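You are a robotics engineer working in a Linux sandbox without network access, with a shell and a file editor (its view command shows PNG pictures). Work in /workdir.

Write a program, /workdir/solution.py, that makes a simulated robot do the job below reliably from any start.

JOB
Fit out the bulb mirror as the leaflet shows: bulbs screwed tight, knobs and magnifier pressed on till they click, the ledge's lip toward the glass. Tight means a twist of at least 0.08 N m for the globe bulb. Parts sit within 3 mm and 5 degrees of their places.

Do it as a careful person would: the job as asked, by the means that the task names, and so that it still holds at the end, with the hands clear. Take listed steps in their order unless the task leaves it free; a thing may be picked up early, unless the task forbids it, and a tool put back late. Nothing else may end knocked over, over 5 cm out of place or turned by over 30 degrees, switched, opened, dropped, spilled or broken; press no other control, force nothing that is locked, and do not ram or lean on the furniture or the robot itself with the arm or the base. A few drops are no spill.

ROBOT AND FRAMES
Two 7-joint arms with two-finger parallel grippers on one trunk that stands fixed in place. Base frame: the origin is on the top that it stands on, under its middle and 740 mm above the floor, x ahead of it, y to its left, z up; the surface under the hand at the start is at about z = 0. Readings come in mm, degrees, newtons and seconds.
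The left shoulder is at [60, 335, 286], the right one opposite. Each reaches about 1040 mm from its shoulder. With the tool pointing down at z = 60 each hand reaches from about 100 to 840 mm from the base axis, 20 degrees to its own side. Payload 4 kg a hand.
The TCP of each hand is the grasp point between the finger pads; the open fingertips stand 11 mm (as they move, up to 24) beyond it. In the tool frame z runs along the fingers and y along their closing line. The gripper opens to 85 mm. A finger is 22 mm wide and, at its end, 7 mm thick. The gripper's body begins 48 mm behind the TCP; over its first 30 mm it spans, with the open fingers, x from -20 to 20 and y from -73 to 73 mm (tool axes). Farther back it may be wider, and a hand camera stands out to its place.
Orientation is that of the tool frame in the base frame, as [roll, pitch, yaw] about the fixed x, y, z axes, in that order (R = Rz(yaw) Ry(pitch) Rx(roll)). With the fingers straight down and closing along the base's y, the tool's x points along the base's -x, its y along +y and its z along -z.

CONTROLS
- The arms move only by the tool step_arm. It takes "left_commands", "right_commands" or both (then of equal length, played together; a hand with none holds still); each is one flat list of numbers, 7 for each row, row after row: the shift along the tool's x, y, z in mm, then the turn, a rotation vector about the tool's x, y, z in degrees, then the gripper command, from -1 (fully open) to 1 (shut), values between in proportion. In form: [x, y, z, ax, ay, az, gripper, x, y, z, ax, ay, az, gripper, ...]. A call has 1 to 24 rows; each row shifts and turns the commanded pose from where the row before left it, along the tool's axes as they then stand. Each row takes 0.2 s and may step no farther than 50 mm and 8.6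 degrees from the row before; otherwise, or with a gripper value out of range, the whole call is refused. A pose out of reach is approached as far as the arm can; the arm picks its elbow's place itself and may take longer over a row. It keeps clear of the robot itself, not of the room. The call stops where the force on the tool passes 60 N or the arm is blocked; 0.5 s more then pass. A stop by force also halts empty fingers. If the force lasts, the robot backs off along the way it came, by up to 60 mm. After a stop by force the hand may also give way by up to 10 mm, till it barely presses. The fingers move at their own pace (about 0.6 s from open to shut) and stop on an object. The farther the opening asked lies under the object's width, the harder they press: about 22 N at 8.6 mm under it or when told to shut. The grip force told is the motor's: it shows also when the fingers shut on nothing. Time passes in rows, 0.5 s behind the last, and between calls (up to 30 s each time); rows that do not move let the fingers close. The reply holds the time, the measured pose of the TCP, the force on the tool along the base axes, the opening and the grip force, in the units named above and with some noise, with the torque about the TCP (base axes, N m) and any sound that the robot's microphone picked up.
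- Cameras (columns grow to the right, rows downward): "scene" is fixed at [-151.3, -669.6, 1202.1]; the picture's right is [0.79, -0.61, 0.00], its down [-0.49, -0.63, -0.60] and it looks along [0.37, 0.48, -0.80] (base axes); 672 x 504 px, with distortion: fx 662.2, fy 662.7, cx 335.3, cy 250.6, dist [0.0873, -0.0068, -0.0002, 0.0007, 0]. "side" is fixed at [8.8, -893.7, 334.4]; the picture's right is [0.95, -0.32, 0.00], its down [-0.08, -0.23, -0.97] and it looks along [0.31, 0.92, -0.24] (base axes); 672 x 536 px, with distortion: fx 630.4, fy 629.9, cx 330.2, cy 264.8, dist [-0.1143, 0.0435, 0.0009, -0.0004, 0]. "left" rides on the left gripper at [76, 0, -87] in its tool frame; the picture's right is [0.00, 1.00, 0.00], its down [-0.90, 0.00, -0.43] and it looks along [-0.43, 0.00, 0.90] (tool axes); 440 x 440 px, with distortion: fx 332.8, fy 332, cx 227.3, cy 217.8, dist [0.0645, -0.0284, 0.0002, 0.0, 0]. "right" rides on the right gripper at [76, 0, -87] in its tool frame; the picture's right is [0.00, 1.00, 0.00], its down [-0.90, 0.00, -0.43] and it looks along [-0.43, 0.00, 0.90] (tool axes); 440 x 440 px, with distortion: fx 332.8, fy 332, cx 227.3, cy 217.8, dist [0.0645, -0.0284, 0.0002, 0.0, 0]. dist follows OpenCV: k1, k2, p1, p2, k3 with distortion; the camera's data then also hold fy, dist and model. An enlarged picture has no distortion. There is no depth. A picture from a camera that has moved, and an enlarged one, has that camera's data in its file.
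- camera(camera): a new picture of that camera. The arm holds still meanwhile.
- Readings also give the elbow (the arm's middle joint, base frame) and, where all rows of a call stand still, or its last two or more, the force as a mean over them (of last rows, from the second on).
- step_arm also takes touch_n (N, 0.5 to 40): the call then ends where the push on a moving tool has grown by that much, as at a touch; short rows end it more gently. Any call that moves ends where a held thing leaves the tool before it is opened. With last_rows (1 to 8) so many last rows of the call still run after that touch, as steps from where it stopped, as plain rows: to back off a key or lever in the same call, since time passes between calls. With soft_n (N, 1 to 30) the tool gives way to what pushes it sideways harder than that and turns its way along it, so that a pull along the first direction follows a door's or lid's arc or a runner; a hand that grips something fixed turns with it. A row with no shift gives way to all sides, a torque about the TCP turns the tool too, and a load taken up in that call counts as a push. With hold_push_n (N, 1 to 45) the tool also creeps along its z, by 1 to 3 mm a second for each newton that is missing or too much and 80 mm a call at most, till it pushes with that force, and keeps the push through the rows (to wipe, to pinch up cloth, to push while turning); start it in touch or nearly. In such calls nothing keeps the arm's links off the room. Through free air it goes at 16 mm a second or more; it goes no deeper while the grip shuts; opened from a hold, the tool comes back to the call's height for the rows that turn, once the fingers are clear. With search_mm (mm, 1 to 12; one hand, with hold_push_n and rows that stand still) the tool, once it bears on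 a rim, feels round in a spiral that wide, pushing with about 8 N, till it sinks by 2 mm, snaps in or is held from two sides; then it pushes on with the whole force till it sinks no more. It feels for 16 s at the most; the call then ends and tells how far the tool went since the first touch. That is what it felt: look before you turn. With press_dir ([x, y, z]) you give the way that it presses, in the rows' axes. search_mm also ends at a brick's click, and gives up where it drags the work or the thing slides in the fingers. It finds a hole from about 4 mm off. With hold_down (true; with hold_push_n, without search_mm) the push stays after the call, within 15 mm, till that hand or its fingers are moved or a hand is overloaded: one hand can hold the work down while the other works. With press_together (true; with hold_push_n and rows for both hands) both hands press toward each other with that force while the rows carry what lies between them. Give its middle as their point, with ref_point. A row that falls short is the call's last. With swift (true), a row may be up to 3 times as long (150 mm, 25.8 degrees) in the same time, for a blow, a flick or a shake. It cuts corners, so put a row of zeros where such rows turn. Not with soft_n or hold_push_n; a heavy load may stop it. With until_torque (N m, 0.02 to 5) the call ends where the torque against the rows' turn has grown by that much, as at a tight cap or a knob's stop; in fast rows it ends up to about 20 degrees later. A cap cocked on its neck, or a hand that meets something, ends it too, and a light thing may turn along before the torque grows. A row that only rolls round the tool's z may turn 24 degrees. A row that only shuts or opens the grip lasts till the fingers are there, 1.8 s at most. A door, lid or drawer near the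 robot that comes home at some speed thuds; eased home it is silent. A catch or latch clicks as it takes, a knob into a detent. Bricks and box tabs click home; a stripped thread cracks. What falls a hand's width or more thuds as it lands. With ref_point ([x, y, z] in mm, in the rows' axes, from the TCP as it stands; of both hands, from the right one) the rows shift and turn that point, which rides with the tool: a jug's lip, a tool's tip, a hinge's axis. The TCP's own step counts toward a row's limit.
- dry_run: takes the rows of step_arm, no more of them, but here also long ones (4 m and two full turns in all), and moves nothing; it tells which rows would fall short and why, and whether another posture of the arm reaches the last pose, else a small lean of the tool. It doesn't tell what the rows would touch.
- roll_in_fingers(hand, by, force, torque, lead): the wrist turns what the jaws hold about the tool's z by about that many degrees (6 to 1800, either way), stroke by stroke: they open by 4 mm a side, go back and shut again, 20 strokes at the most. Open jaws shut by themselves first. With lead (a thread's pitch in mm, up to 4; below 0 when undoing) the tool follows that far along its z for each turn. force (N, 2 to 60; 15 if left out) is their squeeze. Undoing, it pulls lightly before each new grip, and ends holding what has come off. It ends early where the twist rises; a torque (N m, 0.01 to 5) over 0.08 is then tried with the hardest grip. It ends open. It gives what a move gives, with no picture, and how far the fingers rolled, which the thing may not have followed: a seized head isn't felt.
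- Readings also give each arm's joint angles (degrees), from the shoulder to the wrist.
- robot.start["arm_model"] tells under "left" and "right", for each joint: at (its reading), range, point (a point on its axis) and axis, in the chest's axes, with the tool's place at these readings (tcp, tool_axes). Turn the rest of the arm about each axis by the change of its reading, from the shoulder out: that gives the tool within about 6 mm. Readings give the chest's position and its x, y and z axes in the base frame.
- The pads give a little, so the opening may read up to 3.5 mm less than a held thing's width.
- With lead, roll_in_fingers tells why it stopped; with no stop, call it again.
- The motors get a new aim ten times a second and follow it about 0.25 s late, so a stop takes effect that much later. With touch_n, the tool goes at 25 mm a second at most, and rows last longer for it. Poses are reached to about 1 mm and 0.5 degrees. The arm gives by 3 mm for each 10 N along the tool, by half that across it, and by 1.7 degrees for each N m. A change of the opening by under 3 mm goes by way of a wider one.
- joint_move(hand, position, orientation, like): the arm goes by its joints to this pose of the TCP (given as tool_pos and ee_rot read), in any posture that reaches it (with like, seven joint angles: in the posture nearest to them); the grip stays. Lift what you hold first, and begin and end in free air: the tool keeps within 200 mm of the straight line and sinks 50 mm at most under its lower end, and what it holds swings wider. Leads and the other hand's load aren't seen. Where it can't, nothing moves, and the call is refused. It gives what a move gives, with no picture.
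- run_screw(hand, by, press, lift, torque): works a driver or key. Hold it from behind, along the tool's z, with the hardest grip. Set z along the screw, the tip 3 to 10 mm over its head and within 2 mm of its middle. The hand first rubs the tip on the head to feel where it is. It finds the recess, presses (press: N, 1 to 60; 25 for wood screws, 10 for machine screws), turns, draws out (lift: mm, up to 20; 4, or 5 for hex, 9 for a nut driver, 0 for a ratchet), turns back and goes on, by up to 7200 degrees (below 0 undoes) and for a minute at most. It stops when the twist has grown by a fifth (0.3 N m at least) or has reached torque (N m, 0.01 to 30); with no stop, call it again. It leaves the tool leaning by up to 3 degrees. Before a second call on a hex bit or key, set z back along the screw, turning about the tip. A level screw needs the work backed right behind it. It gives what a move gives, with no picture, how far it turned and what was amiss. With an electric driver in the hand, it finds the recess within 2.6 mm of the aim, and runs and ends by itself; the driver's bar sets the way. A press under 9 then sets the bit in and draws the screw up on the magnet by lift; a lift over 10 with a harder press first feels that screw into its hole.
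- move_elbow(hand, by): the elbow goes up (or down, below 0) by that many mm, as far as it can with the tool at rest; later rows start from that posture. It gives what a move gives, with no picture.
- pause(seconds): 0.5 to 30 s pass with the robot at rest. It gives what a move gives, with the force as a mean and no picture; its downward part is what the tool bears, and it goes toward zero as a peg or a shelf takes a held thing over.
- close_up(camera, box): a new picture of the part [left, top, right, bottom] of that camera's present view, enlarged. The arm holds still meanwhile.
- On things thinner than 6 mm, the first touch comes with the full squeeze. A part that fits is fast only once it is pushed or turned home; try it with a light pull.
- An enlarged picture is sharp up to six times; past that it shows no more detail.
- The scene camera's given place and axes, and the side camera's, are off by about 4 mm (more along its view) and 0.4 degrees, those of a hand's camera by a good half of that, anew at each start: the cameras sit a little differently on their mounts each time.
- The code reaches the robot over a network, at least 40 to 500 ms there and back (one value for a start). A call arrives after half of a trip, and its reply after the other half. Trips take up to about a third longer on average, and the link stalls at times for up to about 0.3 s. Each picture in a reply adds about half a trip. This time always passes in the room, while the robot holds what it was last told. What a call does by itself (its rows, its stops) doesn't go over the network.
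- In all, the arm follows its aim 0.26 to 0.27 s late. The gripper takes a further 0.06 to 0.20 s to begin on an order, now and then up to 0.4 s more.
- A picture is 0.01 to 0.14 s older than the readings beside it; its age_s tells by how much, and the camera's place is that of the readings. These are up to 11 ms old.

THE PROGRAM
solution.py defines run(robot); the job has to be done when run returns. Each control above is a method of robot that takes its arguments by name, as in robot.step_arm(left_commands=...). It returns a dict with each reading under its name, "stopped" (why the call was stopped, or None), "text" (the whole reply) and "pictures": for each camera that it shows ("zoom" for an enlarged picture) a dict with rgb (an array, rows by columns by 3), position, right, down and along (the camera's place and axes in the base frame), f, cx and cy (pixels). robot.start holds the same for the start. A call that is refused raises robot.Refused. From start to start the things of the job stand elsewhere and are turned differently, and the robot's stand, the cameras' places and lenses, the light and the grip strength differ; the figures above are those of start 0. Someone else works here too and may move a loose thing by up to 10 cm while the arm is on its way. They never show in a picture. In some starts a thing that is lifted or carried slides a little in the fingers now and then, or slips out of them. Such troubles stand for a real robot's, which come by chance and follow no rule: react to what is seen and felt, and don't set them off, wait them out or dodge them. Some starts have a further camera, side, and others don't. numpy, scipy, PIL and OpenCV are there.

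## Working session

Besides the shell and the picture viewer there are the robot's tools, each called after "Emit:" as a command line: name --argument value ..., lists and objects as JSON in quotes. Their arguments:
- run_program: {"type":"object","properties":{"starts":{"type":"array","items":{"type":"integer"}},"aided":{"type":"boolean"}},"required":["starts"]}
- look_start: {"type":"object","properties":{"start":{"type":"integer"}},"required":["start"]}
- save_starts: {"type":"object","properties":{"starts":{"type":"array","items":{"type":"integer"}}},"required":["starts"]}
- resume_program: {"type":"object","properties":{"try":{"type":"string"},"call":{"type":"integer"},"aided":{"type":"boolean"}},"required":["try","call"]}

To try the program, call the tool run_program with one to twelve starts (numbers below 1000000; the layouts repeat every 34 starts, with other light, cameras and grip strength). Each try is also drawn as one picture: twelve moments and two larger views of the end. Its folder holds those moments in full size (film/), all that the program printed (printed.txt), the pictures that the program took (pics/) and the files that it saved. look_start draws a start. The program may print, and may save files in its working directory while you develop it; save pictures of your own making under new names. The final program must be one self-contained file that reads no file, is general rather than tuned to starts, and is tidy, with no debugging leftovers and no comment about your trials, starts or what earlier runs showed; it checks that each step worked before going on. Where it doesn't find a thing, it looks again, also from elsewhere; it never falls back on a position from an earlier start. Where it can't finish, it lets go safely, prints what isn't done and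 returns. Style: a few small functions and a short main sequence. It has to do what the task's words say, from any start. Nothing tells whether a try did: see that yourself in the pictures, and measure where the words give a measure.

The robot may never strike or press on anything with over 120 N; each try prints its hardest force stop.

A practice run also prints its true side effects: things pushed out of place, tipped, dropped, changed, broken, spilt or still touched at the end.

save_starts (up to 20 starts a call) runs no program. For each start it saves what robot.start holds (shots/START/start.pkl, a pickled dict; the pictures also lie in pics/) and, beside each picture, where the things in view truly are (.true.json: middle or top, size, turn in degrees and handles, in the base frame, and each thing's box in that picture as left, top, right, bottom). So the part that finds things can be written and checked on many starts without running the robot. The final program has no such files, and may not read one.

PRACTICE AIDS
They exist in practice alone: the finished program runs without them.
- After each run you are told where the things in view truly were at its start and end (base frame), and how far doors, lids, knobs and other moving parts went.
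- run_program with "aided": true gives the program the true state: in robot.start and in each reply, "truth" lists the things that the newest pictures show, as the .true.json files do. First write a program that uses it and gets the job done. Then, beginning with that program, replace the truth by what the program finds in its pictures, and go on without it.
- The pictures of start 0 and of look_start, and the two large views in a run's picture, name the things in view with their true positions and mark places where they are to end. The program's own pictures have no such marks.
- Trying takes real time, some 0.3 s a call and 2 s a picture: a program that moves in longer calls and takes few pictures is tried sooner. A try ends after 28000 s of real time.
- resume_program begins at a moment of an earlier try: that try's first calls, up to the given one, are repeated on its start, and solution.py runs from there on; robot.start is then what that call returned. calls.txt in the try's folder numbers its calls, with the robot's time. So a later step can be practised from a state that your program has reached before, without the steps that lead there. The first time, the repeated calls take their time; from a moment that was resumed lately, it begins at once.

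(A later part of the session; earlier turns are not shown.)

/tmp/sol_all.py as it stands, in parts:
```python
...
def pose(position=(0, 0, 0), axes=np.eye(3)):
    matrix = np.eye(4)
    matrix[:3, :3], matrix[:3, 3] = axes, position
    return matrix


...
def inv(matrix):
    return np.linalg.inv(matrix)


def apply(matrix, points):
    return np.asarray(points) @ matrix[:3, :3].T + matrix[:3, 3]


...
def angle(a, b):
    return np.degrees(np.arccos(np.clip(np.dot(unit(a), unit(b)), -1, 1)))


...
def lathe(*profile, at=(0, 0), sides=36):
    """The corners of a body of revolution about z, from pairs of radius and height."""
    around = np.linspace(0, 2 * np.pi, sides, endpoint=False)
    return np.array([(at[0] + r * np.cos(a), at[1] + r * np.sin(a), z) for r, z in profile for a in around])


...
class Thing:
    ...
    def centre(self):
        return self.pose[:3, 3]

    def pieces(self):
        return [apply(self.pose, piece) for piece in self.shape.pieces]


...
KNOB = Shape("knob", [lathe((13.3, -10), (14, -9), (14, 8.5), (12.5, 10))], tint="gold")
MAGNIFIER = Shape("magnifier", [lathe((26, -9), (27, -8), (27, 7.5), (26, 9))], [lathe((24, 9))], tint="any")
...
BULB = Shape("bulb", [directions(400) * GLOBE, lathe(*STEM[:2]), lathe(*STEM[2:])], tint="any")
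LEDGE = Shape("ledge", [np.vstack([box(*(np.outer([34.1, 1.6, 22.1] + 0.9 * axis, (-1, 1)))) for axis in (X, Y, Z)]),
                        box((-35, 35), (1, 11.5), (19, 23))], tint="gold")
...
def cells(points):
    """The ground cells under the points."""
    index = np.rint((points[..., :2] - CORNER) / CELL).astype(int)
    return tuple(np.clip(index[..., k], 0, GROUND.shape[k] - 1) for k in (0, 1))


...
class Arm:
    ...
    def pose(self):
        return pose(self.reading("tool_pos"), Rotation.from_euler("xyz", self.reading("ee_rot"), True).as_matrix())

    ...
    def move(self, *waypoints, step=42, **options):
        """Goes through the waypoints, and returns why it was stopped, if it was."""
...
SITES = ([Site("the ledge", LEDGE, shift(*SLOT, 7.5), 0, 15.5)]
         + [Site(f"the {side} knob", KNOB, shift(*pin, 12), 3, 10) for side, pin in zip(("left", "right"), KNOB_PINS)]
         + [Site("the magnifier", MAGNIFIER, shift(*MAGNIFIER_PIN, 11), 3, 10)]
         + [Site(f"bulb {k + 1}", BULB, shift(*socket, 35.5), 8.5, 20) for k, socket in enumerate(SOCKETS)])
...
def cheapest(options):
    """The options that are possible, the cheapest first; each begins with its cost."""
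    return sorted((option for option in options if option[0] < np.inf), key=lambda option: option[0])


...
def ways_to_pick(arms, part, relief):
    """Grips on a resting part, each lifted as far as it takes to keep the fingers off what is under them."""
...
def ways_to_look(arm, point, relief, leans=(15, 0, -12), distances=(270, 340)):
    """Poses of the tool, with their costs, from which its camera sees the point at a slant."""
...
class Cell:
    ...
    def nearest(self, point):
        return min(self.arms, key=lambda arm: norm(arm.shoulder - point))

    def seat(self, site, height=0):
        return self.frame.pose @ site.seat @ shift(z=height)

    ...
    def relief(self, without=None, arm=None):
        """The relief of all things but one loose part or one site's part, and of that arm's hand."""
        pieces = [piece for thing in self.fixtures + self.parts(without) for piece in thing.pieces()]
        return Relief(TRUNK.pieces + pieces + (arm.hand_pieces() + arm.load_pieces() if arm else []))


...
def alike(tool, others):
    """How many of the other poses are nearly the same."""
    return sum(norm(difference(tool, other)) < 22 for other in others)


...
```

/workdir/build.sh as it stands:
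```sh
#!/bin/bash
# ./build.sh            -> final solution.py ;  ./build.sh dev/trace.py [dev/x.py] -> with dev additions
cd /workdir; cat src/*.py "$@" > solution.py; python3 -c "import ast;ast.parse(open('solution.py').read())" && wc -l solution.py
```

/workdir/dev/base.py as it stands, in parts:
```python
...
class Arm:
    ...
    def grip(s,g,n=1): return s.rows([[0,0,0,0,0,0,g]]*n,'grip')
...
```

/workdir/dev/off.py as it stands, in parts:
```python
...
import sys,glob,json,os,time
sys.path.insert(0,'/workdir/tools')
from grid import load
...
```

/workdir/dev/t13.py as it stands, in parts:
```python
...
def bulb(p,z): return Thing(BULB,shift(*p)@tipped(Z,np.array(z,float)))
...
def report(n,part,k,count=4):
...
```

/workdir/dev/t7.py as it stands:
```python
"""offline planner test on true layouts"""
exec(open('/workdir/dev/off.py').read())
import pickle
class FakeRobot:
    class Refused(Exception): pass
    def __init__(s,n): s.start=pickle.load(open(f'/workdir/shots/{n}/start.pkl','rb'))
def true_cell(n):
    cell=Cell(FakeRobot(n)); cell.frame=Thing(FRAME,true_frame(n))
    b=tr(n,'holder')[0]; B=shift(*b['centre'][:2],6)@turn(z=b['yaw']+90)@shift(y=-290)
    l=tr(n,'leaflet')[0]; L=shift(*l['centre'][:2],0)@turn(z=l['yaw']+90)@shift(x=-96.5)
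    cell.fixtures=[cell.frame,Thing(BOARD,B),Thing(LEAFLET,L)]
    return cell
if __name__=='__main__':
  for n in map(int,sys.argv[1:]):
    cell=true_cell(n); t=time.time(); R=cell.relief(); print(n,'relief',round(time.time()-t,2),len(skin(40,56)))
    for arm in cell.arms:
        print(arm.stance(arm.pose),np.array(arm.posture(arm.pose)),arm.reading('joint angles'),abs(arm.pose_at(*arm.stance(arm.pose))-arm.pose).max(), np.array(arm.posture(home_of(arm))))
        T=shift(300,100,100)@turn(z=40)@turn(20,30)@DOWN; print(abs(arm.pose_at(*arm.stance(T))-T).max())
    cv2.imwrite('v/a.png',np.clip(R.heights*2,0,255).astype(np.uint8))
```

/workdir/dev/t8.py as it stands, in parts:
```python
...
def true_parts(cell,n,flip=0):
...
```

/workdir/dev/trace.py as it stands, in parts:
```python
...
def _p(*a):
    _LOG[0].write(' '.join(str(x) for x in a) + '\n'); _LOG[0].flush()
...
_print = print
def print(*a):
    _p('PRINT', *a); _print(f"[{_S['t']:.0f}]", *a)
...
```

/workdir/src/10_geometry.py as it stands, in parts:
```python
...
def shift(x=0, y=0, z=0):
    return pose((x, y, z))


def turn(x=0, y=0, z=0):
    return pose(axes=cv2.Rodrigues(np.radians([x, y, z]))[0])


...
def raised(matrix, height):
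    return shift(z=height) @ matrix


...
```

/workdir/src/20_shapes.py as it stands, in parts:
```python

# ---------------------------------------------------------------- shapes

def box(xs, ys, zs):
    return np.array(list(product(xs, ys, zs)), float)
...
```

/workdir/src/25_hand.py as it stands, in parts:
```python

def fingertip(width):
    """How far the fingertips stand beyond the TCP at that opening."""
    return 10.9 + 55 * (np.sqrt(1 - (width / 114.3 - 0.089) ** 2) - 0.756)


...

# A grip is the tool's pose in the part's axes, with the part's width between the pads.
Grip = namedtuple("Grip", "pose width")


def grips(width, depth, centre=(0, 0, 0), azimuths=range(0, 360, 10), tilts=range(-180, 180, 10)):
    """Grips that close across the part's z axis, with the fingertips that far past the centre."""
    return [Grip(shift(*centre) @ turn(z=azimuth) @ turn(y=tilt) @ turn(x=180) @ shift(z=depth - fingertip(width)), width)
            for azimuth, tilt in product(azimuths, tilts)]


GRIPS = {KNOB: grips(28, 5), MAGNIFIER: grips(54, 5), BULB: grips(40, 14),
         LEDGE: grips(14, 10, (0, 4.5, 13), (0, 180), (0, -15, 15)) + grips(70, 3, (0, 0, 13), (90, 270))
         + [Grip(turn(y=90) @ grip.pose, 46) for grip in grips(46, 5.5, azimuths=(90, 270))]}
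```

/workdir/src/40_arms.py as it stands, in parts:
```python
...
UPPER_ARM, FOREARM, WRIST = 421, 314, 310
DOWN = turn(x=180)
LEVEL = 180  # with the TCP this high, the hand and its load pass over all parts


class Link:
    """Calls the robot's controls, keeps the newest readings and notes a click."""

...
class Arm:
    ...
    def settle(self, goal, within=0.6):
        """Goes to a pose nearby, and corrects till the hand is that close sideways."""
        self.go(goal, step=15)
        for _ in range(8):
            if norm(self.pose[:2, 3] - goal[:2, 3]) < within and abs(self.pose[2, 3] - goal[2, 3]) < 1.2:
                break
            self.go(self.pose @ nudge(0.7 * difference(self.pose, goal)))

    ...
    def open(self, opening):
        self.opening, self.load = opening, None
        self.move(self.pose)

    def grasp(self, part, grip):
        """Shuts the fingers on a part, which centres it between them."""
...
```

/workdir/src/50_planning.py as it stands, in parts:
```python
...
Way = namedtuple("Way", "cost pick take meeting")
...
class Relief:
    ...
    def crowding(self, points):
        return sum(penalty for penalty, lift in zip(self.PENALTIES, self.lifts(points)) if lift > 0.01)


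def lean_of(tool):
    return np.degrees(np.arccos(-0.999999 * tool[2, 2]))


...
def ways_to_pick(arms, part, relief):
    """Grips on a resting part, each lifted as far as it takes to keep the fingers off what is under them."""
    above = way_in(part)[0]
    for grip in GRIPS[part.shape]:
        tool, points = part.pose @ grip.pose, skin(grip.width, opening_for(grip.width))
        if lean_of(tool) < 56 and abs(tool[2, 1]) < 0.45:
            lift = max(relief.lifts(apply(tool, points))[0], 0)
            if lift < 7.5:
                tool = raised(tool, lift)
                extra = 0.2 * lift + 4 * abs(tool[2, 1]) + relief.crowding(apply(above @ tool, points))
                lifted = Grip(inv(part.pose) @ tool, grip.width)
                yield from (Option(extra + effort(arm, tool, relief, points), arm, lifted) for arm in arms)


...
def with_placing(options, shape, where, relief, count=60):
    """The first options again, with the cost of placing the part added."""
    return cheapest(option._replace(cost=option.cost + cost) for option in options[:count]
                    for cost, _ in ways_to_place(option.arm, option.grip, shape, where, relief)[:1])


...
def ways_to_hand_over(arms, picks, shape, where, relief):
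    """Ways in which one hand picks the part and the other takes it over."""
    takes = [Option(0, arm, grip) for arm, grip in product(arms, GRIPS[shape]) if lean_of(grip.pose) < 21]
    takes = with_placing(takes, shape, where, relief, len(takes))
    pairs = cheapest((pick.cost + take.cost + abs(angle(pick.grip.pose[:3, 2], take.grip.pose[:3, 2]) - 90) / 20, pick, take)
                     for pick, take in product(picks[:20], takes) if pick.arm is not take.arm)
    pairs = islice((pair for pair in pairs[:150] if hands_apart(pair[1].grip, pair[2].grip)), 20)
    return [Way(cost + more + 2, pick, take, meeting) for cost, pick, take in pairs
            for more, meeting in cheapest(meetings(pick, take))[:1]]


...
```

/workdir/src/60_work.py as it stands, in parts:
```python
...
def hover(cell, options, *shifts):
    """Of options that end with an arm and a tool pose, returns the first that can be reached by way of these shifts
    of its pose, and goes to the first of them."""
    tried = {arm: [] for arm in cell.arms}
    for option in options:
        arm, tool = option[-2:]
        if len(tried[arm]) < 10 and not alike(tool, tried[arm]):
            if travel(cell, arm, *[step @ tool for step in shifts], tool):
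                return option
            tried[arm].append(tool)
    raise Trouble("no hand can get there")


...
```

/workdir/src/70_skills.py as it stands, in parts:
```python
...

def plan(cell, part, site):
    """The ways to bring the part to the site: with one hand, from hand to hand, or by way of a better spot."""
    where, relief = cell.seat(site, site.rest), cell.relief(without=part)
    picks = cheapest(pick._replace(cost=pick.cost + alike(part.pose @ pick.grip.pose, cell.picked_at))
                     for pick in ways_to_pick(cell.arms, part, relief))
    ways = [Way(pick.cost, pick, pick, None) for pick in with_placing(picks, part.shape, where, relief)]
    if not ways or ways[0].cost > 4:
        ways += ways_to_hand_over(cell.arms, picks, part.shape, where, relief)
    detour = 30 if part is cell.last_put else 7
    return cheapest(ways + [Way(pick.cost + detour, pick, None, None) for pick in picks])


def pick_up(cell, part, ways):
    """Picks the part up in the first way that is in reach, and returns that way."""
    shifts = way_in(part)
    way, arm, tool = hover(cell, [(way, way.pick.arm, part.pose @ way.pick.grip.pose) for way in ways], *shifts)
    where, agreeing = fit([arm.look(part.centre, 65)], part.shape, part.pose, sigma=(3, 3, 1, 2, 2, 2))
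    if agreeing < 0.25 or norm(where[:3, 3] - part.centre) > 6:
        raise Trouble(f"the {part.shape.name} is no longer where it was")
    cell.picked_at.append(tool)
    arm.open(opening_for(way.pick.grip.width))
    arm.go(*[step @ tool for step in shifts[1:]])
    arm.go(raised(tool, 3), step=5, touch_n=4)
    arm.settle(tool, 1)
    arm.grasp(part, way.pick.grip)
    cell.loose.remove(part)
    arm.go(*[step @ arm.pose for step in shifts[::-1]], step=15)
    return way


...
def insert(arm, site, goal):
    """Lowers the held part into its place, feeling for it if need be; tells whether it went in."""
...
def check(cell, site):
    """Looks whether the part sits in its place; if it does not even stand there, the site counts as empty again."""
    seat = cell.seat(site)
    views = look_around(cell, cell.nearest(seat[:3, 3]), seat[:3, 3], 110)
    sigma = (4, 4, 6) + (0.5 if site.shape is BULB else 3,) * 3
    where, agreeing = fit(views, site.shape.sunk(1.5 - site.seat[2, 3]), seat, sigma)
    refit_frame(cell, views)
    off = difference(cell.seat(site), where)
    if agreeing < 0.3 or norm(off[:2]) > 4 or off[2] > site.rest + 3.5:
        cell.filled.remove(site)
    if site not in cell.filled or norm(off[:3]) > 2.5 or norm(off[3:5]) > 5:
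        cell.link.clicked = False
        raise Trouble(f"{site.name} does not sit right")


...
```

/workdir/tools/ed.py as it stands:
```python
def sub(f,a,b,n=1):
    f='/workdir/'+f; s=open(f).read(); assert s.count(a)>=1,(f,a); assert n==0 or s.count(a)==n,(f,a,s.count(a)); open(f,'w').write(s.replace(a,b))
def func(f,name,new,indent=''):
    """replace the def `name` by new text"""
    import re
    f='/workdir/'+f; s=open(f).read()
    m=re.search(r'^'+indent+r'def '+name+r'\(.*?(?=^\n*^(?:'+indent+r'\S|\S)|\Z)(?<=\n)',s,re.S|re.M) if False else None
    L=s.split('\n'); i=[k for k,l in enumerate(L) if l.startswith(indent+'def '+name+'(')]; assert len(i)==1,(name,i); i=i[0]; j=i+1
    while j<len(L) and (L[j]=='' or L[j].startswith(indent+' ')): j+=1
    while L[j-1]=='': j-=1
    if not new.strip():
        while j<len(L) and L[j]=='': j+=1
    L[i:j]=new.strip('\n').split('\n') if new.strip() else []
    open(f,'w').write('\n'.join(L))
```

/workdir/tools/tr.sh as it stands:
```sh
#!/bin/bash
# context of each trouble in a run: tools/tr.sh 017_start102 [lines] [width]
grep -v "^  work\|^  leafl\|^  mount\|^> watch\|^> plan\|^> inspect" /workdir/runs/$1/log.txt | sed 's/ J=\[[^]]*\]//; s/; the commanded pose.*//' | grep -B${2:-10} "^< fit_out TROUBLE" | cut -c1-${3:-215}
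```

```bash
cd /workdir && grep -B1 -A9 "^  fit.pick_up. ag=0.79" runs/017_start115/log.txt | tail -11 | cut -c1-240; python3 - <<'EOF'
import sys; sys.path.insert(0,'/workdir/tools')
from ed import *
func('src/25_hand.py','grips','''
def grips(width, depth, centre=(0, 0, 0), azimuths=range(0, 360, 10), tilts=range(-180, 180, 10), skews=(0,)):
    """Grips that close across the part's z axis, or skew to that, with the fingertips that far past the centre."""
    return [Grip(shift(*centre) @ turn(z=azimuth) @ turn(x=skew) @ turn(y=tilt) @ DOWN @ shift(z=depth - fingertip(width)), width)
            for azimuth, skew, tilt in product(azimuths, skews, tilts)]
''')
sub('src/25_hand.py','''GRIPS = {KNOB: grips(28, 5), MAGNIFIER: grips(54, 5), BULB: grips(40, 14),
''','''GRIPS = {KNOB: grips(28, 5), MAGNIFIER: grips(54, 5),
         BULB: grips(40, 14) + grips(40, 14, tilts=range(-120, 121, 15), skews=(-28, 28)),
''')
sub('src/25_hand.py','grips(70, 3, (0, 0, 13), (90, 270))','grips(70, 3, (0, 0, 16), (90, 270))')
sub('src/40_arms.py','DOWN = turn(x=180)\n','')
sub('src/10_geometry.py','''

# ---------------------------------------------------------------- shapes''','''

DOWN = turn(x=180)


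# ---------------------------------------------------------------- shapes''') if 0 else None
sub('src/25_hand.py','''def fingertip(width):''','''# ---------------------------------------------------------------- the hand

DOWN = turn(x=180)  # the tool with its fingers straight down


def fingertip(width):''')
sub('src/70_skills.py','''    arm.settle(tool, 1)
    arm.grasp(part, way.pick.grip)''','''    arm.settle(raised(tool, -1), 1)
    arm.grasp(part, way.pick.grip)''')
sub('src/60_work.py','len(tried[arm]) < 10','len(tried[arm]) < 25')
EOF
cat > /tmp/q.py <<'EOF'
exec(open('/workdir/dev/t13.py').read())
report(13,bulb([531.7,216.8,26.1],[-.55,-.72,.42]),9)
report(13,bulb([531.5,216.7,26.2],[-.55,-.66,.52]),9)
report(8,bulb([84.6,33.4,21],[.26,.91,.31]),9,8)
EOF
python3 /tmp/q.py
```

```text
    #947 2759.4 r close  p=[527.4,220.5,112.4] r=[154.6,-2.3,66.5] F=[0.7,0.0,0.9] M=[0.02,0.03,-0.03] w=85.3 J=[64,64,13,40,14,71,3] 
  fit[pick_up] ag=0.79 d=[0.5,-0.2,-0.3,-1.2,0.5,-0.1] bulb [532.2,216.7,26.2]z[-0.55,-0.71,0.44] T63.9 true [540.0, 229.0, 19.0] yaw -43.0 T66 err [1.0,-0.9,0.1]
    #948 2761.7 r step_1  p=[527.6,220.3,110.4] r=[154.7,-2.2,66.5] F=[0.1,-0.1,0.0] M=[-0.02,-0.03,0.02] w=56.2 J=[64,64,13,40,14,71,3] 
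    #949 2763.1 r step_2  p=[526.7,217.9,80.8] r=[154.7,-1.9,66.0] F=[-0.8,0.2,-0.5] M=[-0.02,-0.03,0.04] w=56.2 J=[64,66,13,42,14,68,2] 
    #950 2765.9 r step_8 {'touch_n': 4} p=[529.6,218.4,47.4] r=[154.7,-2.1,66.1] F=[0.2,-0.1,-0.9] M=[-0.02,0.0,-0.01] w=56.2 J=[64,69,13,43,14,65,1] ['stopped in row 8 (right hand): the force on the tool changed by as much as was asked; th
< pick_up TROUBLE the right hand did not arrive: stopped in row 8 (right hand): the force on the tool changed by as much as was asked; the commanded pose now lies on the row's line, as far along as the tool got
< fit_out TROUBLE the right hand did not arrive: stopped in row 8 (right hand): the force on the tool changed by as much as was asked; the commanded pose now lies on the row's line, as far along as the tool got
PRINT Looking again, as the right hand did not arrive: stopped in row 8 (right hand): the force on the tool changed by as much as was asked; the commanded pose now lies on the row's line, as far along as the tool got.
> clear_hands t=2766 #950 
    #951 2767.0 l step_1  p=[288.5,529.3,300.4] r=[-179.7,-0.1,35.0] F=[-0.4,0.0,-0.7] M=[-0.02,0.01,0.02] w=85.2 J=[-53,1,-12,107,0,72,6] 
    #952 2769.8 r step_9  p=[530.7,217.4,179.2] r=[154.8,-2.1,66.1] F=[-0.5,-0.2,0.4] M=[-0.01,0.02,0.01] w=56.2 J=[63,62,12,33,14,80,6] 
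13 bulb 89 14.3 s
   l 9.5 (pick 9.5) w40 lean26 rel40 direct z[ 0.32  0.29 -0.9 ] x[-0.93 -0.12 -0.36] gap[688. 668. 649. 629. 610. 590.]
   r 9.5 (pick 9.5) w40 lean26 rel40 direct z[ 0.32  0.29 -0.9 ] x[0.93 0.12 0.36] gap[467. 457. 449. 441. 434. 427.]
   r 10.0 (pick 10.0) w40 lean38 rel40 direct z[ 0.59  0.15 -0.79] x[0.68 0.44 0.59] gap[439. 415. 392. 370. 348. 327.]
   r 11.4 (pick 11.4) w40 lean23 rel51 direct z[ 0.4   0.03 -0.92] x[-0.81 -0.46 -0.36] gap[453. 436. 419. 401. 385. 368.]
13 bulb 96 14.9 s
   l 8.1 (pick 8.1) w40 lean20 rel40 direct z[ 0.28  0.19 -0.94] x[0.94 0.13 0.31] gap[697. 682. 667. 652. 638. 623.]
   l 8.3 (pick 8.3) w40 lean20 rel40 direct z[ 0.28  0.19 -0.94] x[-0.94 -0.13 -0.31] gap[697. 682. 667. 652. 638. 623.]
   l 10.1 (pick 10.1) w40 lean22 rel51 direct z[ 0.36 -0.08 -0.93] x[0.83 0.48 0.28] gap[711. 704. 697. 691. 685. 679.]
   r 10.6 (pick 10.6) w40 lean34 rel40 direct z[ 0.56  0.04 -0.82] x[-0.71 -0.48 -0.51] gap[439. 415. 391. 367. 344. 321.]
8 bulb 54 9.3 s
   r 6.9 (pick 6.9) w40 lean34 rel40 direct z[-0.31 -0.47 -0.83] x[ 0.72  0.46 -0.52] gap[265. 248. 232. 217. 205. 196.]
   r 7.9 (pick 7.9) w40 lean34 rel40 direct z[-0.31 -0.47 -0.83] x[-0.72 -0.46  0.52] gap[265. 248. 232. 217. 205. 196.]
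   r 11.5 (pick 11.5) w40 lean42 rel30 direct z[-0.23 -0.63 -0.74] x[ 0.12  0.74 -0.66] gap[250. 224. 200. 177. 157. 142.]
   r 11.7 (pick 4.7) w40 lean22 rel50 move z[-0.05 -0.37 -0.93] x[ 0.3   0.88 -0.37] gap[270. 253. 237. 220. 203. 187.]
   r 12.2 (pick 12.2) w40 lean25 rel50 direct z[ 0.07 -0.42 -0.91] x[-0.4  -0.84  0.35] gap[265. 246. 227. 208. 188. 169.]
   r 14.4 (pick 14.4) w40 lean26 rel50 direct z[-0.31 -0.31 -0.9 ] x[-0.08 -0.93  0.35] gap[279. 268. 259. 250. 243. 237.]
   r 16.3 (pick 16.3) w40 lean42 rel30 direct z[-0.23 -0.63 -0.74] x[-0.12 -0.74  0.66] gap[250. 224. 200. 177. 157. 142.]
```

```bash
cd /workdir && grep -c "^> press" runs/017*/log.txt; grep -h -A10 "^> press" runs/017*/log.txt | cut -c1-250 | head -30; python3 - <<'EOF'
import re,glob,numpy as np,collections
D=collections.defaultdict(list)
for f in glob.glob('/workdir/runs/017*/log.txt'):
    for m in re.finditer(r'fit\[(\w+)\] ag=(\S+) d=(\[.*?\]) (\w+) .*?err (\[.*?\])',open(f).read()):
        if m[1] in('check','refit_load','refit_frame','pick_up'): D[m[1],m[4]].append([float(m[2]),*eval(m[3]),*eval(m[5])])
np.set_printoptions(precision=1,suppress=True,linewidth=200)
for k,v in sorted(D.items()):
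    v=np.array(v); print(k,len(v),'ag',np.sort(v[:,0])[:3].round(2).tolist(),'d max',abs(v[:,1:7]).max(0),'err mean',v[:,7:].mean(0),'max',abs(v[:,7:]).max(0))
EOF
grep -h "^< insert" runs/017*/log.txt | awk '{print $5}' | sort | uniq -c; grep -h "search_mm" runs/017*/log.txt | wc -l;  grep -h "roll_" runs/017*/log.txt | grep -o "stopped[^']*" | sort | uniq -c; grep -h "heard" runs/017*/log.txt | grep -o "heard[^']*" | sort | uniq -c
```

```text
runs/017_start102/log.txt:0
runs/017_start103/log.txt:0
runs/017_start107/log.txt:0
runs/017_start110/log.txt:0
runs/017_start111/log.txt:0
runs/017_start115/log.txt:0
runs/017_start116/log.txt:0
runs/017_start131/log.txt:0
('check', 'bulb') 47 ag [0.68, 0.68, 0.69] d max [0.9 1.2 1.5 0.1 0.1 0. ] err mean [-0.4  0.2  1. ] max [1.6 1.3 2. ]
('check', 'knob') 16 ag [0.77, 0.78, 0.78] d max [0.6 0.9 1.2 1.4 1.2 1. ] err mean [-0.3  0.2  0.4] max [1.  1.5 1.5]
('check', 'ledge') 8 ag [0.65, 0.67, 0.72] d max [1.  2.  2.5 1.7 0.6 0.5] err mean [-0.4 -0.1 -0.2] max [2.  1.5 1.2]
('check', 'magnifier') 8 ag [0.82, 0.87, 0.88] d max [0.4 0.6 2.  0.4 0.5 0.4] err mean [-0.3  0.2  1.2] max [0.9 0.9 2.4]
('pick_up', 'bulb') 51 ag [0.06, 0.53, 0.65] d max [0.9 0.9 2.3 1.8 2.4 0.1] err mean [-0.6 -0.8  1.7] max [ 7.  43.9 20.1]
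('pick_up', 'knob') 17 ag [0.65, 0.66, 0.67] d max [1.  0.7 0.3 0.8 0.6 0.2] err mean [-0.3 -0.   0.8] max [1.3 1.1 1.8]
('pick_up', 'ledge') 15 ag [0.0, 0.73, 0.74] d max [1.4 1.8 1.8 4.  0.2 2.3] err mean [ 4.3 -2.2  0.2] max [71.2 40.6  6.2]
('pick_up', 'magnifier') 8 ag [0.84, 0.85, 0.87] d max [0.9 0.7 0.9 0.4 0.6 0.1] err mean [-0.3 -0.   0.9] max [1.3 1.  2.3]
('refit_frame', 'frame') 158 ag [0.62, 0.65, 0.66] d max [1.  2.4 1.  0.2 0.2 0.9] err mean [-0.4  0.3  0.3] max [1.8 2.7 2.1]
('refit_load', 'bulb') 53 ag [0.57, 0.57, 0.59] d max [2.2 2.  2.9 3.  5.6 1.1] err mean [-0.4  0.1  0.9] max [1.6 1.9 2.9]
('refit_load', 'knob') 16 ag [0.56, 0.56, 0.57] d max [1.7 1.4 5.1 3.5 8.5 0.1] err mean [-0.4 -0.   0.9] max [1.7 1.4 2.1]
('refit_load', 'ledge') 16 ag [0.59, 0.61, 0.63] d max [1.9 1.7 4.6 1.8 1.4 0.7] err mean [-0.6  0.4  0.6] max [1.4 2.1 2.4]
('refit_load', 'magnifier') 8 ag [0.74, 0.76, 0.76] d max [1.  2.1 1.  1.  1.5 0.2] err mean [-0.1  0.2  0.9] max [1.4 1.3 3. ]
     79 in=True
8
     47 stopped: the twist at the wrist rose to the torque asked for
     24 heard: snap
      2 heard: thud
```

```bash
cd /workdir && sed -i 's/norm(off\[:3\]) > 2.5 or/norm(off[:3]) > 3 or/' src/70_skills.py && cat > dev/t19.py <<'EOF'
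"""Monte Carlo: is there a way to pick a part that was moved by up to 10 cm?"""
args=sys.argv if 0 else None
import sys; seed,count=int(sys.argv[1]),int(sys.argv[2]); sys.argv=sys.argv[:1]
exec(open('/workdir/dev/t8.py').read())
rng=np.random.default_rng(seed)
def moved(cell,p,R):
    for _ in range(200):
        a=rng.uniform(0,360); c=p.centre+apply(turn(z=a),X*rng.uniform(50,100)); c[2]=0; Yw=turn(z=rng.uniform(0,360))
        if p.shape is BULB: T=shift(*c)@Yw@turn(x=73 if rng.random()<.8 else 0)
        elif p.shape is LEDGE: T=shift(*c)@Yw@turn(x=90)
        else: T=shift(*c)@Yw
        P=np.vstack(Thing(p.shape,T).pieces()); P=np.vstack([P,(P+P.mean(0))/2]); h=R.widened[0][cells(P)][:,0]-1
        if h.max()>6.5 or c[0]<20 or abs(c[1])>600: continue
        return raised(T,h.max()-P[:,2].min())
for it in range(count):
    n=rng.integers(34); cell=true_cell(n); cell.loose=true_parts(cell,n); k=rng.integers(10)
    for site in SITES[:k]:
        cell.loose.remove(sorted([p for p in cell.loose if p.shape is site.shape],key=lambda p:angle(p.pose[:3,2],Z)//30)[0]); cell.filled.append(site)
    site=SITES[k]; p=sorted([p for p in cell.loose if p.shape is site.shape],key=lambda p:angle(p.pose[:3,2],Z)//30)[0]
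    R=cell.relief(without=p)
    worst=None
    for rep in range(4):
        T=moved(cell,p,R); P=np.vstack(Thing(p.shape,T).pieces())
        tight=R.widened[0][cells(shift(*T[:3,3])[:3,3]+lathe((35,0),(50,0)))][:,0].clip(0,150).mean()
        if worst is None or tight>worst[0]: worst=(tight,T)
    p.pose=worst[1]; t0=time.time()
    picks=cheapest(ways_to_pick(cell.arms,p,R)); looks=cheapest(ways_to_look(cell.nearest(p.centre),p.centre,cell.relief()))
    print(n,k,p.shape.name,p.centre.round(1).tolist(),p.pose[:3,2].round(2).tolist(),'picks',len(picks),f'{picks[0].cost:.1f}' if picks else 'NONE','looks',len(looks),flush=True)
EOF
(timeout 500 python3 dev/t19.py 1 200 > /tmp/a.txt & timeout 500 python3 dev/t19.py 2 200 > /tmp/b.txt; wait); cat /tmp/a.txt /tmp/b.txt | wc -l;  cat /tmp/a.txt /tmp/b.txt | awk '$(NF-2)=="NONE" || $(NF-2)>5.5 || $NF<15'
```

```text
244
16 5 bulb [149.2, 334.0, 20.7] [0.37, -0.88, 0.29] picks 17 7.4 looks 30
14 4 bulb [255.0, 150.5, 26.7] [-0.85, 0.43, 0.29] picks 0 NONE looks 136
28 9 bulb [567.6, 195.9, 20.7] [-0.96, -0.02, 0.29] picks 0 NONE looks 124
33 5 bulb [137.2, 344.5, 20.7] [0.55, -0.78, 0.29] picks 0 NONE looks 26
33 4 bulb [102.2, 254.7, 20.7] [-0.86, -0.42, 0.29] picks 0 NONE looks 28
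20 4 bulb [106.1, 259.9, 20.7] [0.85, 0.43, 0.29] picks 0 NONE looks 27
1 8 bulb [342.5, 238.0, 26.7] [0.9, -0.32, 0.29] picks 0 NONE looks 140
26 6 bulb [361.4, 122.1, 26.7] [-0.95, 0.12, 0.29] picks 19 5.7 looks 144
31 6 bulb [402.9, 343.5, 26.7] [0.76, 0.58, 0.29] picks 2 6.5 looks 144
6 6 bulb [430.2, 457.8, 26.7] [0.85, -0.44, 0.29] picks 2 6.8 looks 144
13 6 bulb [370.2, 199.9, 26.7] [-0.86, 0.41, 0.29] picks 8 6.5 looks 144
27 6 bulb [496.1, 294.6, 26.7] [-0.9, 0.33, 0.29] picks 0 NONE looks 137
14 5 bulb [104.1, 263.8, 20.7] [0.57, 0.77, 0.29] picks 0 NONE looks 26
22 4 bulb [125.1, 383.1, 26.7] [-0.57, 0.77, 0.29] picks 0 NONE looks 27
1 4 bulb [69.8, 249.2, 20.7] [0.95, -0.12, 0.29] picks 0 NONE looks 25
5 4 bulb [50.5, 251.5, 20.7] [-0.39, 0.87, 0.29] picks 6 7.7 looks 24
3 4 bulb [202.6, 288.1, 26.7] [-0.44, -0.85, 0.29] picks 0 NONE looks 94
5 0 ledge [59.0, -246.1, 2.5] [0.19, -0.98, 0.0] picks 1 11.9 looks 24
24 9 bulb [55.2, 48.4, 20.7] [0.64, -0.71, 0.29] picks 0 NONE looks 76
29 0 ledge [143.1, -357.3, 2.5] [-0.83, 0.56, 0.0] picks 0 NONE looks 28
2 4 bulb [140.8, 323.4, 20.7] [-0.95, -0.08, 0.29] picks 3 6.1 looks 26
14 8 bulb [399.6, 154.2, 26.7] [0.95, -0.11, 0.29] picks 8 6.4 looks 144
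6 1 knob [98.7, 19.3, 10.0] [0.0, 0.0, 1.0] picks 0 NONE looks 122
29 4 bulb [127.4, 194.9, 20.7] [0.95, -0.14, 0.29] picks 0 NONE looks 93Traceback (most recent call last):
  File "/workdir/dev/t19.py", line 23, in <module>
    T=moved(cell,p,R); P=np.vstack(Thing(p.shape,T).pieces())
                                   ~~~~~~~~~~~~~~~~~~~~~~~^^
  File "/tmp/sol_all.py", line 120, in pieces
    return [apply(self.pose, piece) for piece in self.shape.pieces]
            ~~~~~^^^^^^^^^^^^^^^^^^
  File "/tmp/sol_all.py", line 55, in apply
    return np.asarray(points) @ matrix[:3, :3].T + matrix[:3, 3]
                                ~~~~~~^^^^^^^^
TypeError: 'NoneType' object is not subscriptable
```

```bash
cd /workdir && python3 - <<'EOF'
import sys; sys.path.insert(0,'/workdir/tools')
from ed import *
s=open('/workdir/src/25_hand.py').read()
i=s.index('# A grip is the tool')
s=s[:i]+'''# A grip is the tool's pose in the part's axes, with the part's width between the pads; less secure ones cost more.
Grip = namedtuple("Grip", "pose width cost", defaults=[0])


def grips(width, depth, centre=(0, 0, 0), azimuths=range(0, 360, 10), tilts=range(-180, 180, 10), skews=(0,), cost=0):
    """Grips that close across the part's z axis, or skew to that, with the fingertips that far past the centre."""
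    back = DOWN @ shift(z=depth - fingertip(width))
    return [Grip(shift(*centre) @ turn(z=azimuth) @ turn(x=skew) @ turn(y=tilt) @ back, width, cost)
            for azimuth, skew, tilt in product(azimuths, skews, tilts)]


FROM_BELOW = [side * tilt for side in (-1, 1) for tilt in range(90, 160, 15)]
GRIPS = {KNOB: grips(28, 5), MAGNIFIER: grips(54, 5),
         BULB: grips(40, 14) + grips(40, 14, tilts=range(-120, 121, 15), skews=(-28, 28), cost=0.5)
         + grips(25, 9, (0, 0, -28), tilts=FROM_BELOW, cost=3) + grips(14, 7, (0, 0, -43), tilts=FROM_BELOW, cost=3),
         LEDGE: grips(14, 10, (0, 4.5, 13), (0, 180), (0, -15, 15)) + grips(70, 3, (0, 0, 16), (90, 270))
         + [Grip(turn(y=90) @ grip.pose, 46) for grip in grips(46, 5.5, azimuths=(90, 270))]}
'''
open('/workdir/src/25_hand.py','w').write(s)
sub('src/50_planning.py','extra = 0.2 * lift +','extra = grip.cost + 0.2 * lift +')
sub('dev/t19.py','T=moved(cell,p,R); P=','T=moved(cell,p,R)\n        if T is None: T=p.pose\n        P=')
sub('dev/t19.py','    picks=cheapest(',"    if len(ONLY) and not any(l.startswith(f'{n} {k} {p.shape.name} {p.centre.round(1).tolist()}') for l in ONLY): continue\n    picks=cheapest(")
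sub('dev/t19.py','rng=np.random',"ONLY=open('/tmp/only.txt').readlines() if os.path.exists('/tmp/only.txt') else []\nrng=np.random")
sub('dev/t19.py',"'looks',len(looks),flush","'looks',len(looks),f'w{picks[0].grip.width}' if picks else '',flush")
EOF
cat /tmp/a.txt /tmp/b.txt | awk '$(NF-2)=="NONE" || $(NF-2)>5.5' > /tmp/only.txt
(timeout 500 python3 dev/t19.py 1 150 > /tmp/a2.txt & timeout 500 python3 dev/t19.py 2 150 > /tmp/b2.txt; wait); cat /tmp/a2.txt /tmp/b2.txt
```

```text
16 5 bulb [149.2, 334.0, 20.7] [0.37, -0.88, 0.29] picks 17 7.9 looks 30 w40
14 4 bulb [255.0, 150.5, 26.7] [-0.85, 0.43, 0.29] picks 0 NONE looks 136 
28 9 bulb [567.6, 195.9, 20.7] [-0.96, -0.02, 0.29] picks 0 NONE looks 124 
33 5 bulb [137.2, 344.5, 20.7] [0.55, -0.78, 0.29] picks 0 NONE looks 26 
33 4 bulb [102.2, 254.7, 20.7] [-0.86, -0.42, 0.29] picks 0 NONE looks 28 
20 4 bulb [106.1, 259.9, 20.7] [0.85, 0.43, 0.29] picks 0 NONE looks 27 
1 8 bulb [342.5, 238.0, 26.7] [0.9, -0.32, 0.29] picks 0 NONE looks 140 
26 6 bulb [361.4, 122.1, 26.7] [-0.95, 0.12, 0.29] picks 39 4.7 looks 144 w14
31 6 bulb [402.9, 343.5, 26.7] [0.76, 0.58, 0.29] picks 10 7.0 looks 144 w40
6 6 bulb [430.2, 457.8, 26.7] [0.85, -0.44, 0.29] picks 41 5.0 looks 144 w14
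13 6 bulb [370.2, 199.9, 26.7] [-0.86, 0.41, 0.29] picks 8 7.0 looks 144 w40
27 6 bulb [496.1, 294.6, 26.7] [-0.9, 0.33, 0.29] picks 0 NONE looks 137 
14 5 bulb [104.1, 263.8, 20.7] [0.57, 0.77, 0.29] picks 7 9.6 looks 26 w25
22 4 bulb [125.1, 383.1, 26.7] [-0.57, 0.77, 0.29] picks 2 13.3 looks 27 w14
1 4 bulb [69.8, 249.2, 20.7] [0.95, -0.12, 0.29] picks 0 NONE looks 25 
14 8 bulb [399.6, 154.2, 26.7] [0.95, -0.11, 0.29] picks 8 6.9 looks 144 w40
6 1 knob [98.7, 19.3, 10.0] [0.0, 0.0, 1.0] picks 0 NONE looks 122 
29 4 bulb [127.4, 194.9, 20.7] [0.95, -0.14, 0.29] picks 7 7.0 looks 93 w14
```

```bash
cd /workdir && cp src/25_hand.py /tmp/25_hand.bak && python3 - <<'EOF'
import sys; sys.path.insert(0,'/workdir/tools')
from ed import *
sub('src/25_hand.py','''         + grips(25, 9, (0, 0, -28), tilts=FROM_BELOW, cost=3) + grips(14, 7, (0, 0, -43), tilts=FROM_BELOW, cost=3),
''','''         + grips(39, 2.5, tilts=range(-120, 121, 15), skews=(-35, 0, 35), cost=6)
         + grips(25, 9, (0, 0, -28), tilts=FROM_BELOW, cost=6) + grips(14, 7, (0, 0, -43), tilts=FROM_BELOW, cost=6),
''')
EOF
(timeout 550 python3 dev/t19.py 1 200 > /tmp/a2.txt & timeout 550 python3 dev/t19.py 2 200 > /tmp/b2.txt; wait); cat /tmp/a2.txt /tmp/b2.txt
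```

```text
16 5 bulb [149.2, 334.0, 20.7] [0.37, -0.88, 0.29] picks 62 7.9 looks 30 w40
14 4 bulb [255.0, 150.5, 26.7] [-0.85, 0.43, 0.29] picks 31 11.4 looks 136 w39
28 9 bulb [567.6, 195.9, 20.7] [-0.96, -0.02, 0.29] picks 70 10.5 looks 124 w39
33 5 bulb [137.2, 344.5, 20.7] [0.55, -0.78, 0.29] picks 26 11.2 looks 26 w39
33 4 bulb [102.2, 254.7, 20.7] [-0.86, -0.42, 0.29] picks 27 11.1 looks 28 w39
20 4 bulb [106.1, 259.9, 20.7] [0.85, 0.43, 0.29] picks 14 14.1 looks 27 w39
1 8 bulb [342.5, 238.0, 26.7] [0.9, -0.32, 0.29] picks 21 11.7 looks 140 w39
26 6 bulb [361.4, 122.1, 26.7] [-0.95, 0.12, 0.29] picks 163 6.2 looks 144 w40
31 6 bulb [402.9, 343.5, 26.7] [0.76, 0.58, 0.29] picks 61 7.0 looks 144 w40
6 6 bulb [430.2, 457.8, 26.7] [0.85, -0.44, 0.29] picks 74 7.3 looks 144 w40
13 6 bulb [370.2, 199.9, 26.7] [-0.86, 0.41, 0.29] picks 50 7.0 looks 144 w40
27 6 bulb [496.1, 294.6, 26.7] [-0.9, 0.33, 0.29] picks 46 9.8 looks 137 w39
14 5 bulb [104.1, 263.8, 20.7] [0.57, 0.77, 0.29] picks 33 11.9 looks 26 w39
22 4 bulb [125.1, 383.1, 26.7] [-0.57, 0.77, 0.29] picks 20 12.5 looks 27 w39
1 4 bulb [69.8, 249.2, 20.7] [0.95, -0.12, 0.29] picks 23 12.4 looks 25 w39
5 4 bulb [50.5, 251.5, 20.7] [-0.39, 0.87, 0.29] picks 36 8.2 looks 24 w40
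3 4 bulb [202.6, 288.1, 26.7] [-0.44, -0.85, 0.29] picks 19 10.3 looks 94 w14
5 0 ledge [59.0, -246.1, 2.5] [0.19, -0.98, 0.0] picks 1 11.9 looks 24 w70
24 9 bulb [55.2, 48.4, 20.7] [0.64, -0.71, 0.29] picks 10 10.3 looks 76 w14
29 0 ledge [143.1, -357.3, 2.5] [-0.83, 0.56, 0.0] picks 0 NONE looks 28 
2 4 bulb [140.8, 323.4, 20.7] [-0.95, -0.08, 0.29] picks 15 6.1 looks 26 w40
14 8 bulb [399.6, 154.2, 26.7] [0.95, -0.11, 0.29] picks 207 6.9 looks 144 w40
6 1 knob [98.7, 19.3, 10.0] [0.0, 0.0, 1.0] picks 0 NONE looks 122 
29 4 bulb [127.4, 194.9, 20.7] [0.95, -0.14, 0.29] picks 73 10.0 looks 93 w14
```

```bash
cd /workdir && python3 - <<'EOF'
import sys; sys.path.insert(0,'/workdir/tools')
from ed import *
s=open('/workdir/src/25_hand.py').read()
i=s.index('# A grip is the tool')
s=s[:i]+'''# A grip is the tool's pose in the part's axes, with the part's width between the pads.
# One that is not firm is only good for lifting the part out of a corner.
Grip = namedtuple("Grip", "pose width firm", defaults=[True])


def grips(width, depth, centre=(0, 0, 0), azimuths=range(0, 360, 10), tilts=range(-180, 180, 10), skews=(0,), firm=True):
    """Grips that close across the part's z axis, or skew to that, with the fingertips that far past the centre."""
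    back = DOWN @ shift(z=depth - fingertip(width))
    return [Grip(shift(*centre) @ turn(z=azimuth) @ turn(x=skew) @ turn(y=tilt) @ back, width, firm)
            for azimuth, skew, tilt in product(azimuths, skews, tilts)]


GRIPS = {KNOB: grips(28, 5), MAGNIFIER: grips(54, 5),
         BULB: grips(40, 14) + grips(40, 14, tilts=range(-120, 121, 15), skews=(-28, 28))
         + grips(39, 3, tilts=range(-120, 121, 15), skews=(-35, 0, 35), firm=False),
         LEDGE: grips(14, 10, (0, 4.5, 13), (0, 180), (0, -15, 15)) + grips(70, 3, (0, 0, 16), (90, 270))
         + [Grip(turn(y=90) @ grip.pose, 46) for grip in grips(46, 5.5, azimuths=(90, 270))]}
'''
open('/workdir/src/25_hand.py','w').write(s)
sub('src/50_planning.py','''                extra = grip.cost + 0.2 * lift + 4 * abs(tool[2, 1]) + relief.crowding(apply(above @ tool, points))
                lifted = Grip(inv(part.pose) @ tool, grip.width)
''','''                extra = 0.2 * lift + 4 * abs(tool[2, 1]) + relief.crowding(apply(above @ tool, points))
                lifted = grip._replace(pose=inv(part.pose) @ tool)
''')
func('src/70_skills.py','plan','''
def plan(cell, part, site):
    """The ways to bring the part to the site: with one hand, from hand to hand, or by way of a better spot."""
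    where, relief = cell.seat(site, site.rest), cell.relief(without=part)
    picks = cheapest(pick._replace(cost=pick.cost + alike(part.pose @ pick.grip.pose, cell.picked_at))
                     for pick in ways_to_pick(cell.arms, part, relief))
    firm = [pick for pick in picks if pick.grip.firm]
    ways = [Way(pick.cost, pick, pick, None) for pick in with_placing(firm, part.shape, where, relief)]
    if not ways or ways[0].cost > 4:
        ways += ways_to_hand_over(cell.arms, firm, part.shape, where, relief)
    detour = 30 if part is cell.last_put else 7
    return cheapest(ways + [Way(pick.cost + detour + 5 * (not pick.grip.firm), pick, None, None) for pick in picks])
''')
sub('src/50_planning.py','if lean_of(grip.pose) < 21]','if grip.firm and lean_of(grip.pose) < 21]')
EOF
grep "w14\|NONE" /tmp/a2.txt /tmp/b2.txt -h > /tmp/only.txt;  (timeout 550 python3 dev/t19.py 1 200 > /tmp/a3.txt & timeout 550 python3 dev/t19.py 2 200 > /tmp/b3.txt; wait); cat /tmp/a3.txt /tmp/b3.txt
cat > /tmp/q.py <<'EOF'
exec(open('/workdir/dev/t13.py').read())
report(13,bulb([531.7,216.8,26.1],[-.55,-.72,.42]),9)
report(8,bulb([84.6,33.4,21],[.26,.91,.31]),9,3)
report(8,bulb([300,400,57],[0,0,1]),9,2)
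report(29,bulb([584,307,20.7],[.7,.65,.29]),9,3)
EOF
python3 /tmp/q.py
```

```text
3 4 bulb [202.6, 288.1, 26.7] [-0.44, -0.85, 0.29] picks 5 5.3 looks 94 w39
24 9 bulb [55.2, 48.4, 20.7] [0.64, -0.71, 0.29] picks 8 6.7 looks 76 w39
29 0 ledge [143.1, -357.3, 2.5] [-0.83, 0.56, 0.0] picks 0 NONE looks 28 
6 1 knob [98.7, 19.3, 10.0] [0.0, 0.0, 1.0] picks 0 NONE looks 122 
29 4 bulb [127.4, 194.9, 20.7] [0.95, -0.14, 0.29] picks 58 4.5 looks 93 w39
13 bulb 190 13.1 s
   l 9.5 (pick 9.5) w40 lean26 rel40 direct z[ 0.32  0.29 -0.9 ] x[-0.93 -0.12 -0.36] gap[688. 668. 649. 629. 610. 590.]
   r 9.5 (pick 9.5) w40 lean26 rel40 direct z[ 0.32  0.29 -0.9 ] x[0.93 0.12 0.36] gap[467. 457. 449. 441. 434. 427.]
   r 10.0 (pick 10.0) w40 lean38 rel40 direct z[ 0.59  0.15 -0.79] x[0.68 0.44 0.59] gap[439. 415. 392. 370. 348. 327.]
   r 11.4 (pick 11.4) w40 lean23 rel51 direct z[ 0.4   0.03 -0.92] x[-0.81 -0.46 -0.36] gap[453. 436. 419. 401. 385. 368.]
8 bulb 102 12.2 s
   r 6.9 (pick 6.9) w40 lean34 rel40 direct z[-0.31 -0.47 -0.83] x[ 0.72  0.46 -0.52] gap[265. 248. 232. 217. 205. 196.]
   r 7.9 (pick 7.9) w40 lean34 rel40 direct z[-0.31 -0.47 -0.83] x[-0.72 -0.46  0.52] gap[265. 248. 232. 217. 205. 196.]
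   r 11.5 (pick 11.5) w40 lean42 rel30 direct z[-0.23 -0.63 -0.74] x[ 0.12  0.74 -0.66] gap[250. 224. 200. 177. 157. 142.]
8 bulb 588 4.6 s
   l 1.7 (pick 1.7) w40 lean10 rel10 direct z[-0.17 -0.03 -0.98] x[ 0.97  0.17 -0.17] gap[781. 784. 788. 792. 797. 801.]
   l 1.7 (pick 1.7) w40 lean10 rel10 direct z[-0.13 -0.11 -0.98] x[ 0.75  0.63 -0.17] gap[786. 793. 800. 807. 814. 821.]
29 bulb 424 14.5 s
   l 4.2 (pick 1.0) w40 lean17 rel90 hand z[ 0.25  0.16 -0.96] x[0.7  0.65 0.29] gap[804. 791. 778. 765. 753. 740.]
   l 5.9 (pick 5.9) w40 lean27 rel51 direct z[-0.12 -0.44 -0.89] x[ 0.29  0.84 -0.45] gap[865. 884. 904. 923. 942. 961.]
   l 6.0 (pick 6.0) w40 lean23 rel51 direct z[-0.2  -0.33 -0.92] x[-0.2  -0.91  0.37] gap[863. 880. 898. 916. 933. 951.]
```

```bash
cd /workdir && cat > dev/exp.py <<'EOF'


# ======== dev experiments, by start
import os
ATTEMPTS = 7
_START = int(os.getcwd().split('start')[-1]) if 'start' in os.getcwd() else -1
_print('cwd', os.getcwd()[-20:])
if _START in (104, 117):
    _insert = insert
    def insert(arm, site, goal):
        if site.shape not in (KNOB, MAGNIFIER): return _insert(arm, site, goal)
        arm.settle(raised(goal, site.entry + 3), 0.5)
        arm.move(raised(goal, site.rest + 1.5), step=2, touch_n=2)
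        _p('(soft insert)', arm.pose[2, 3] - goal[2, 3])
        return True if arm.pose[2, 3] - goal[2, 3] < site.rest + 3 else _insert(arm, site, goal)
if _START in (109, 114):
    _plan = plan
    def plan(cell, part, site):
        if part.shape is BULB and angle(part.pose[:3, 2], Z) > 30 and cell.last_put is None:
            keep = GRIPS[BULB]; GRIPS[BULB] = grips(39, -4, tilts=range(-120, 121, 15), skews=(-35, 35), firm=False)
            try: return _plan(cell, part, site)
            finally: GRIPS[BULB] = keep
        return _plan(cell, part, site)
EOF
./build.sh dev/trace.py dev/exp.py; rm -f /tmp/only.txt; cp -r src src_017
```

```text
1423 solution.py
```

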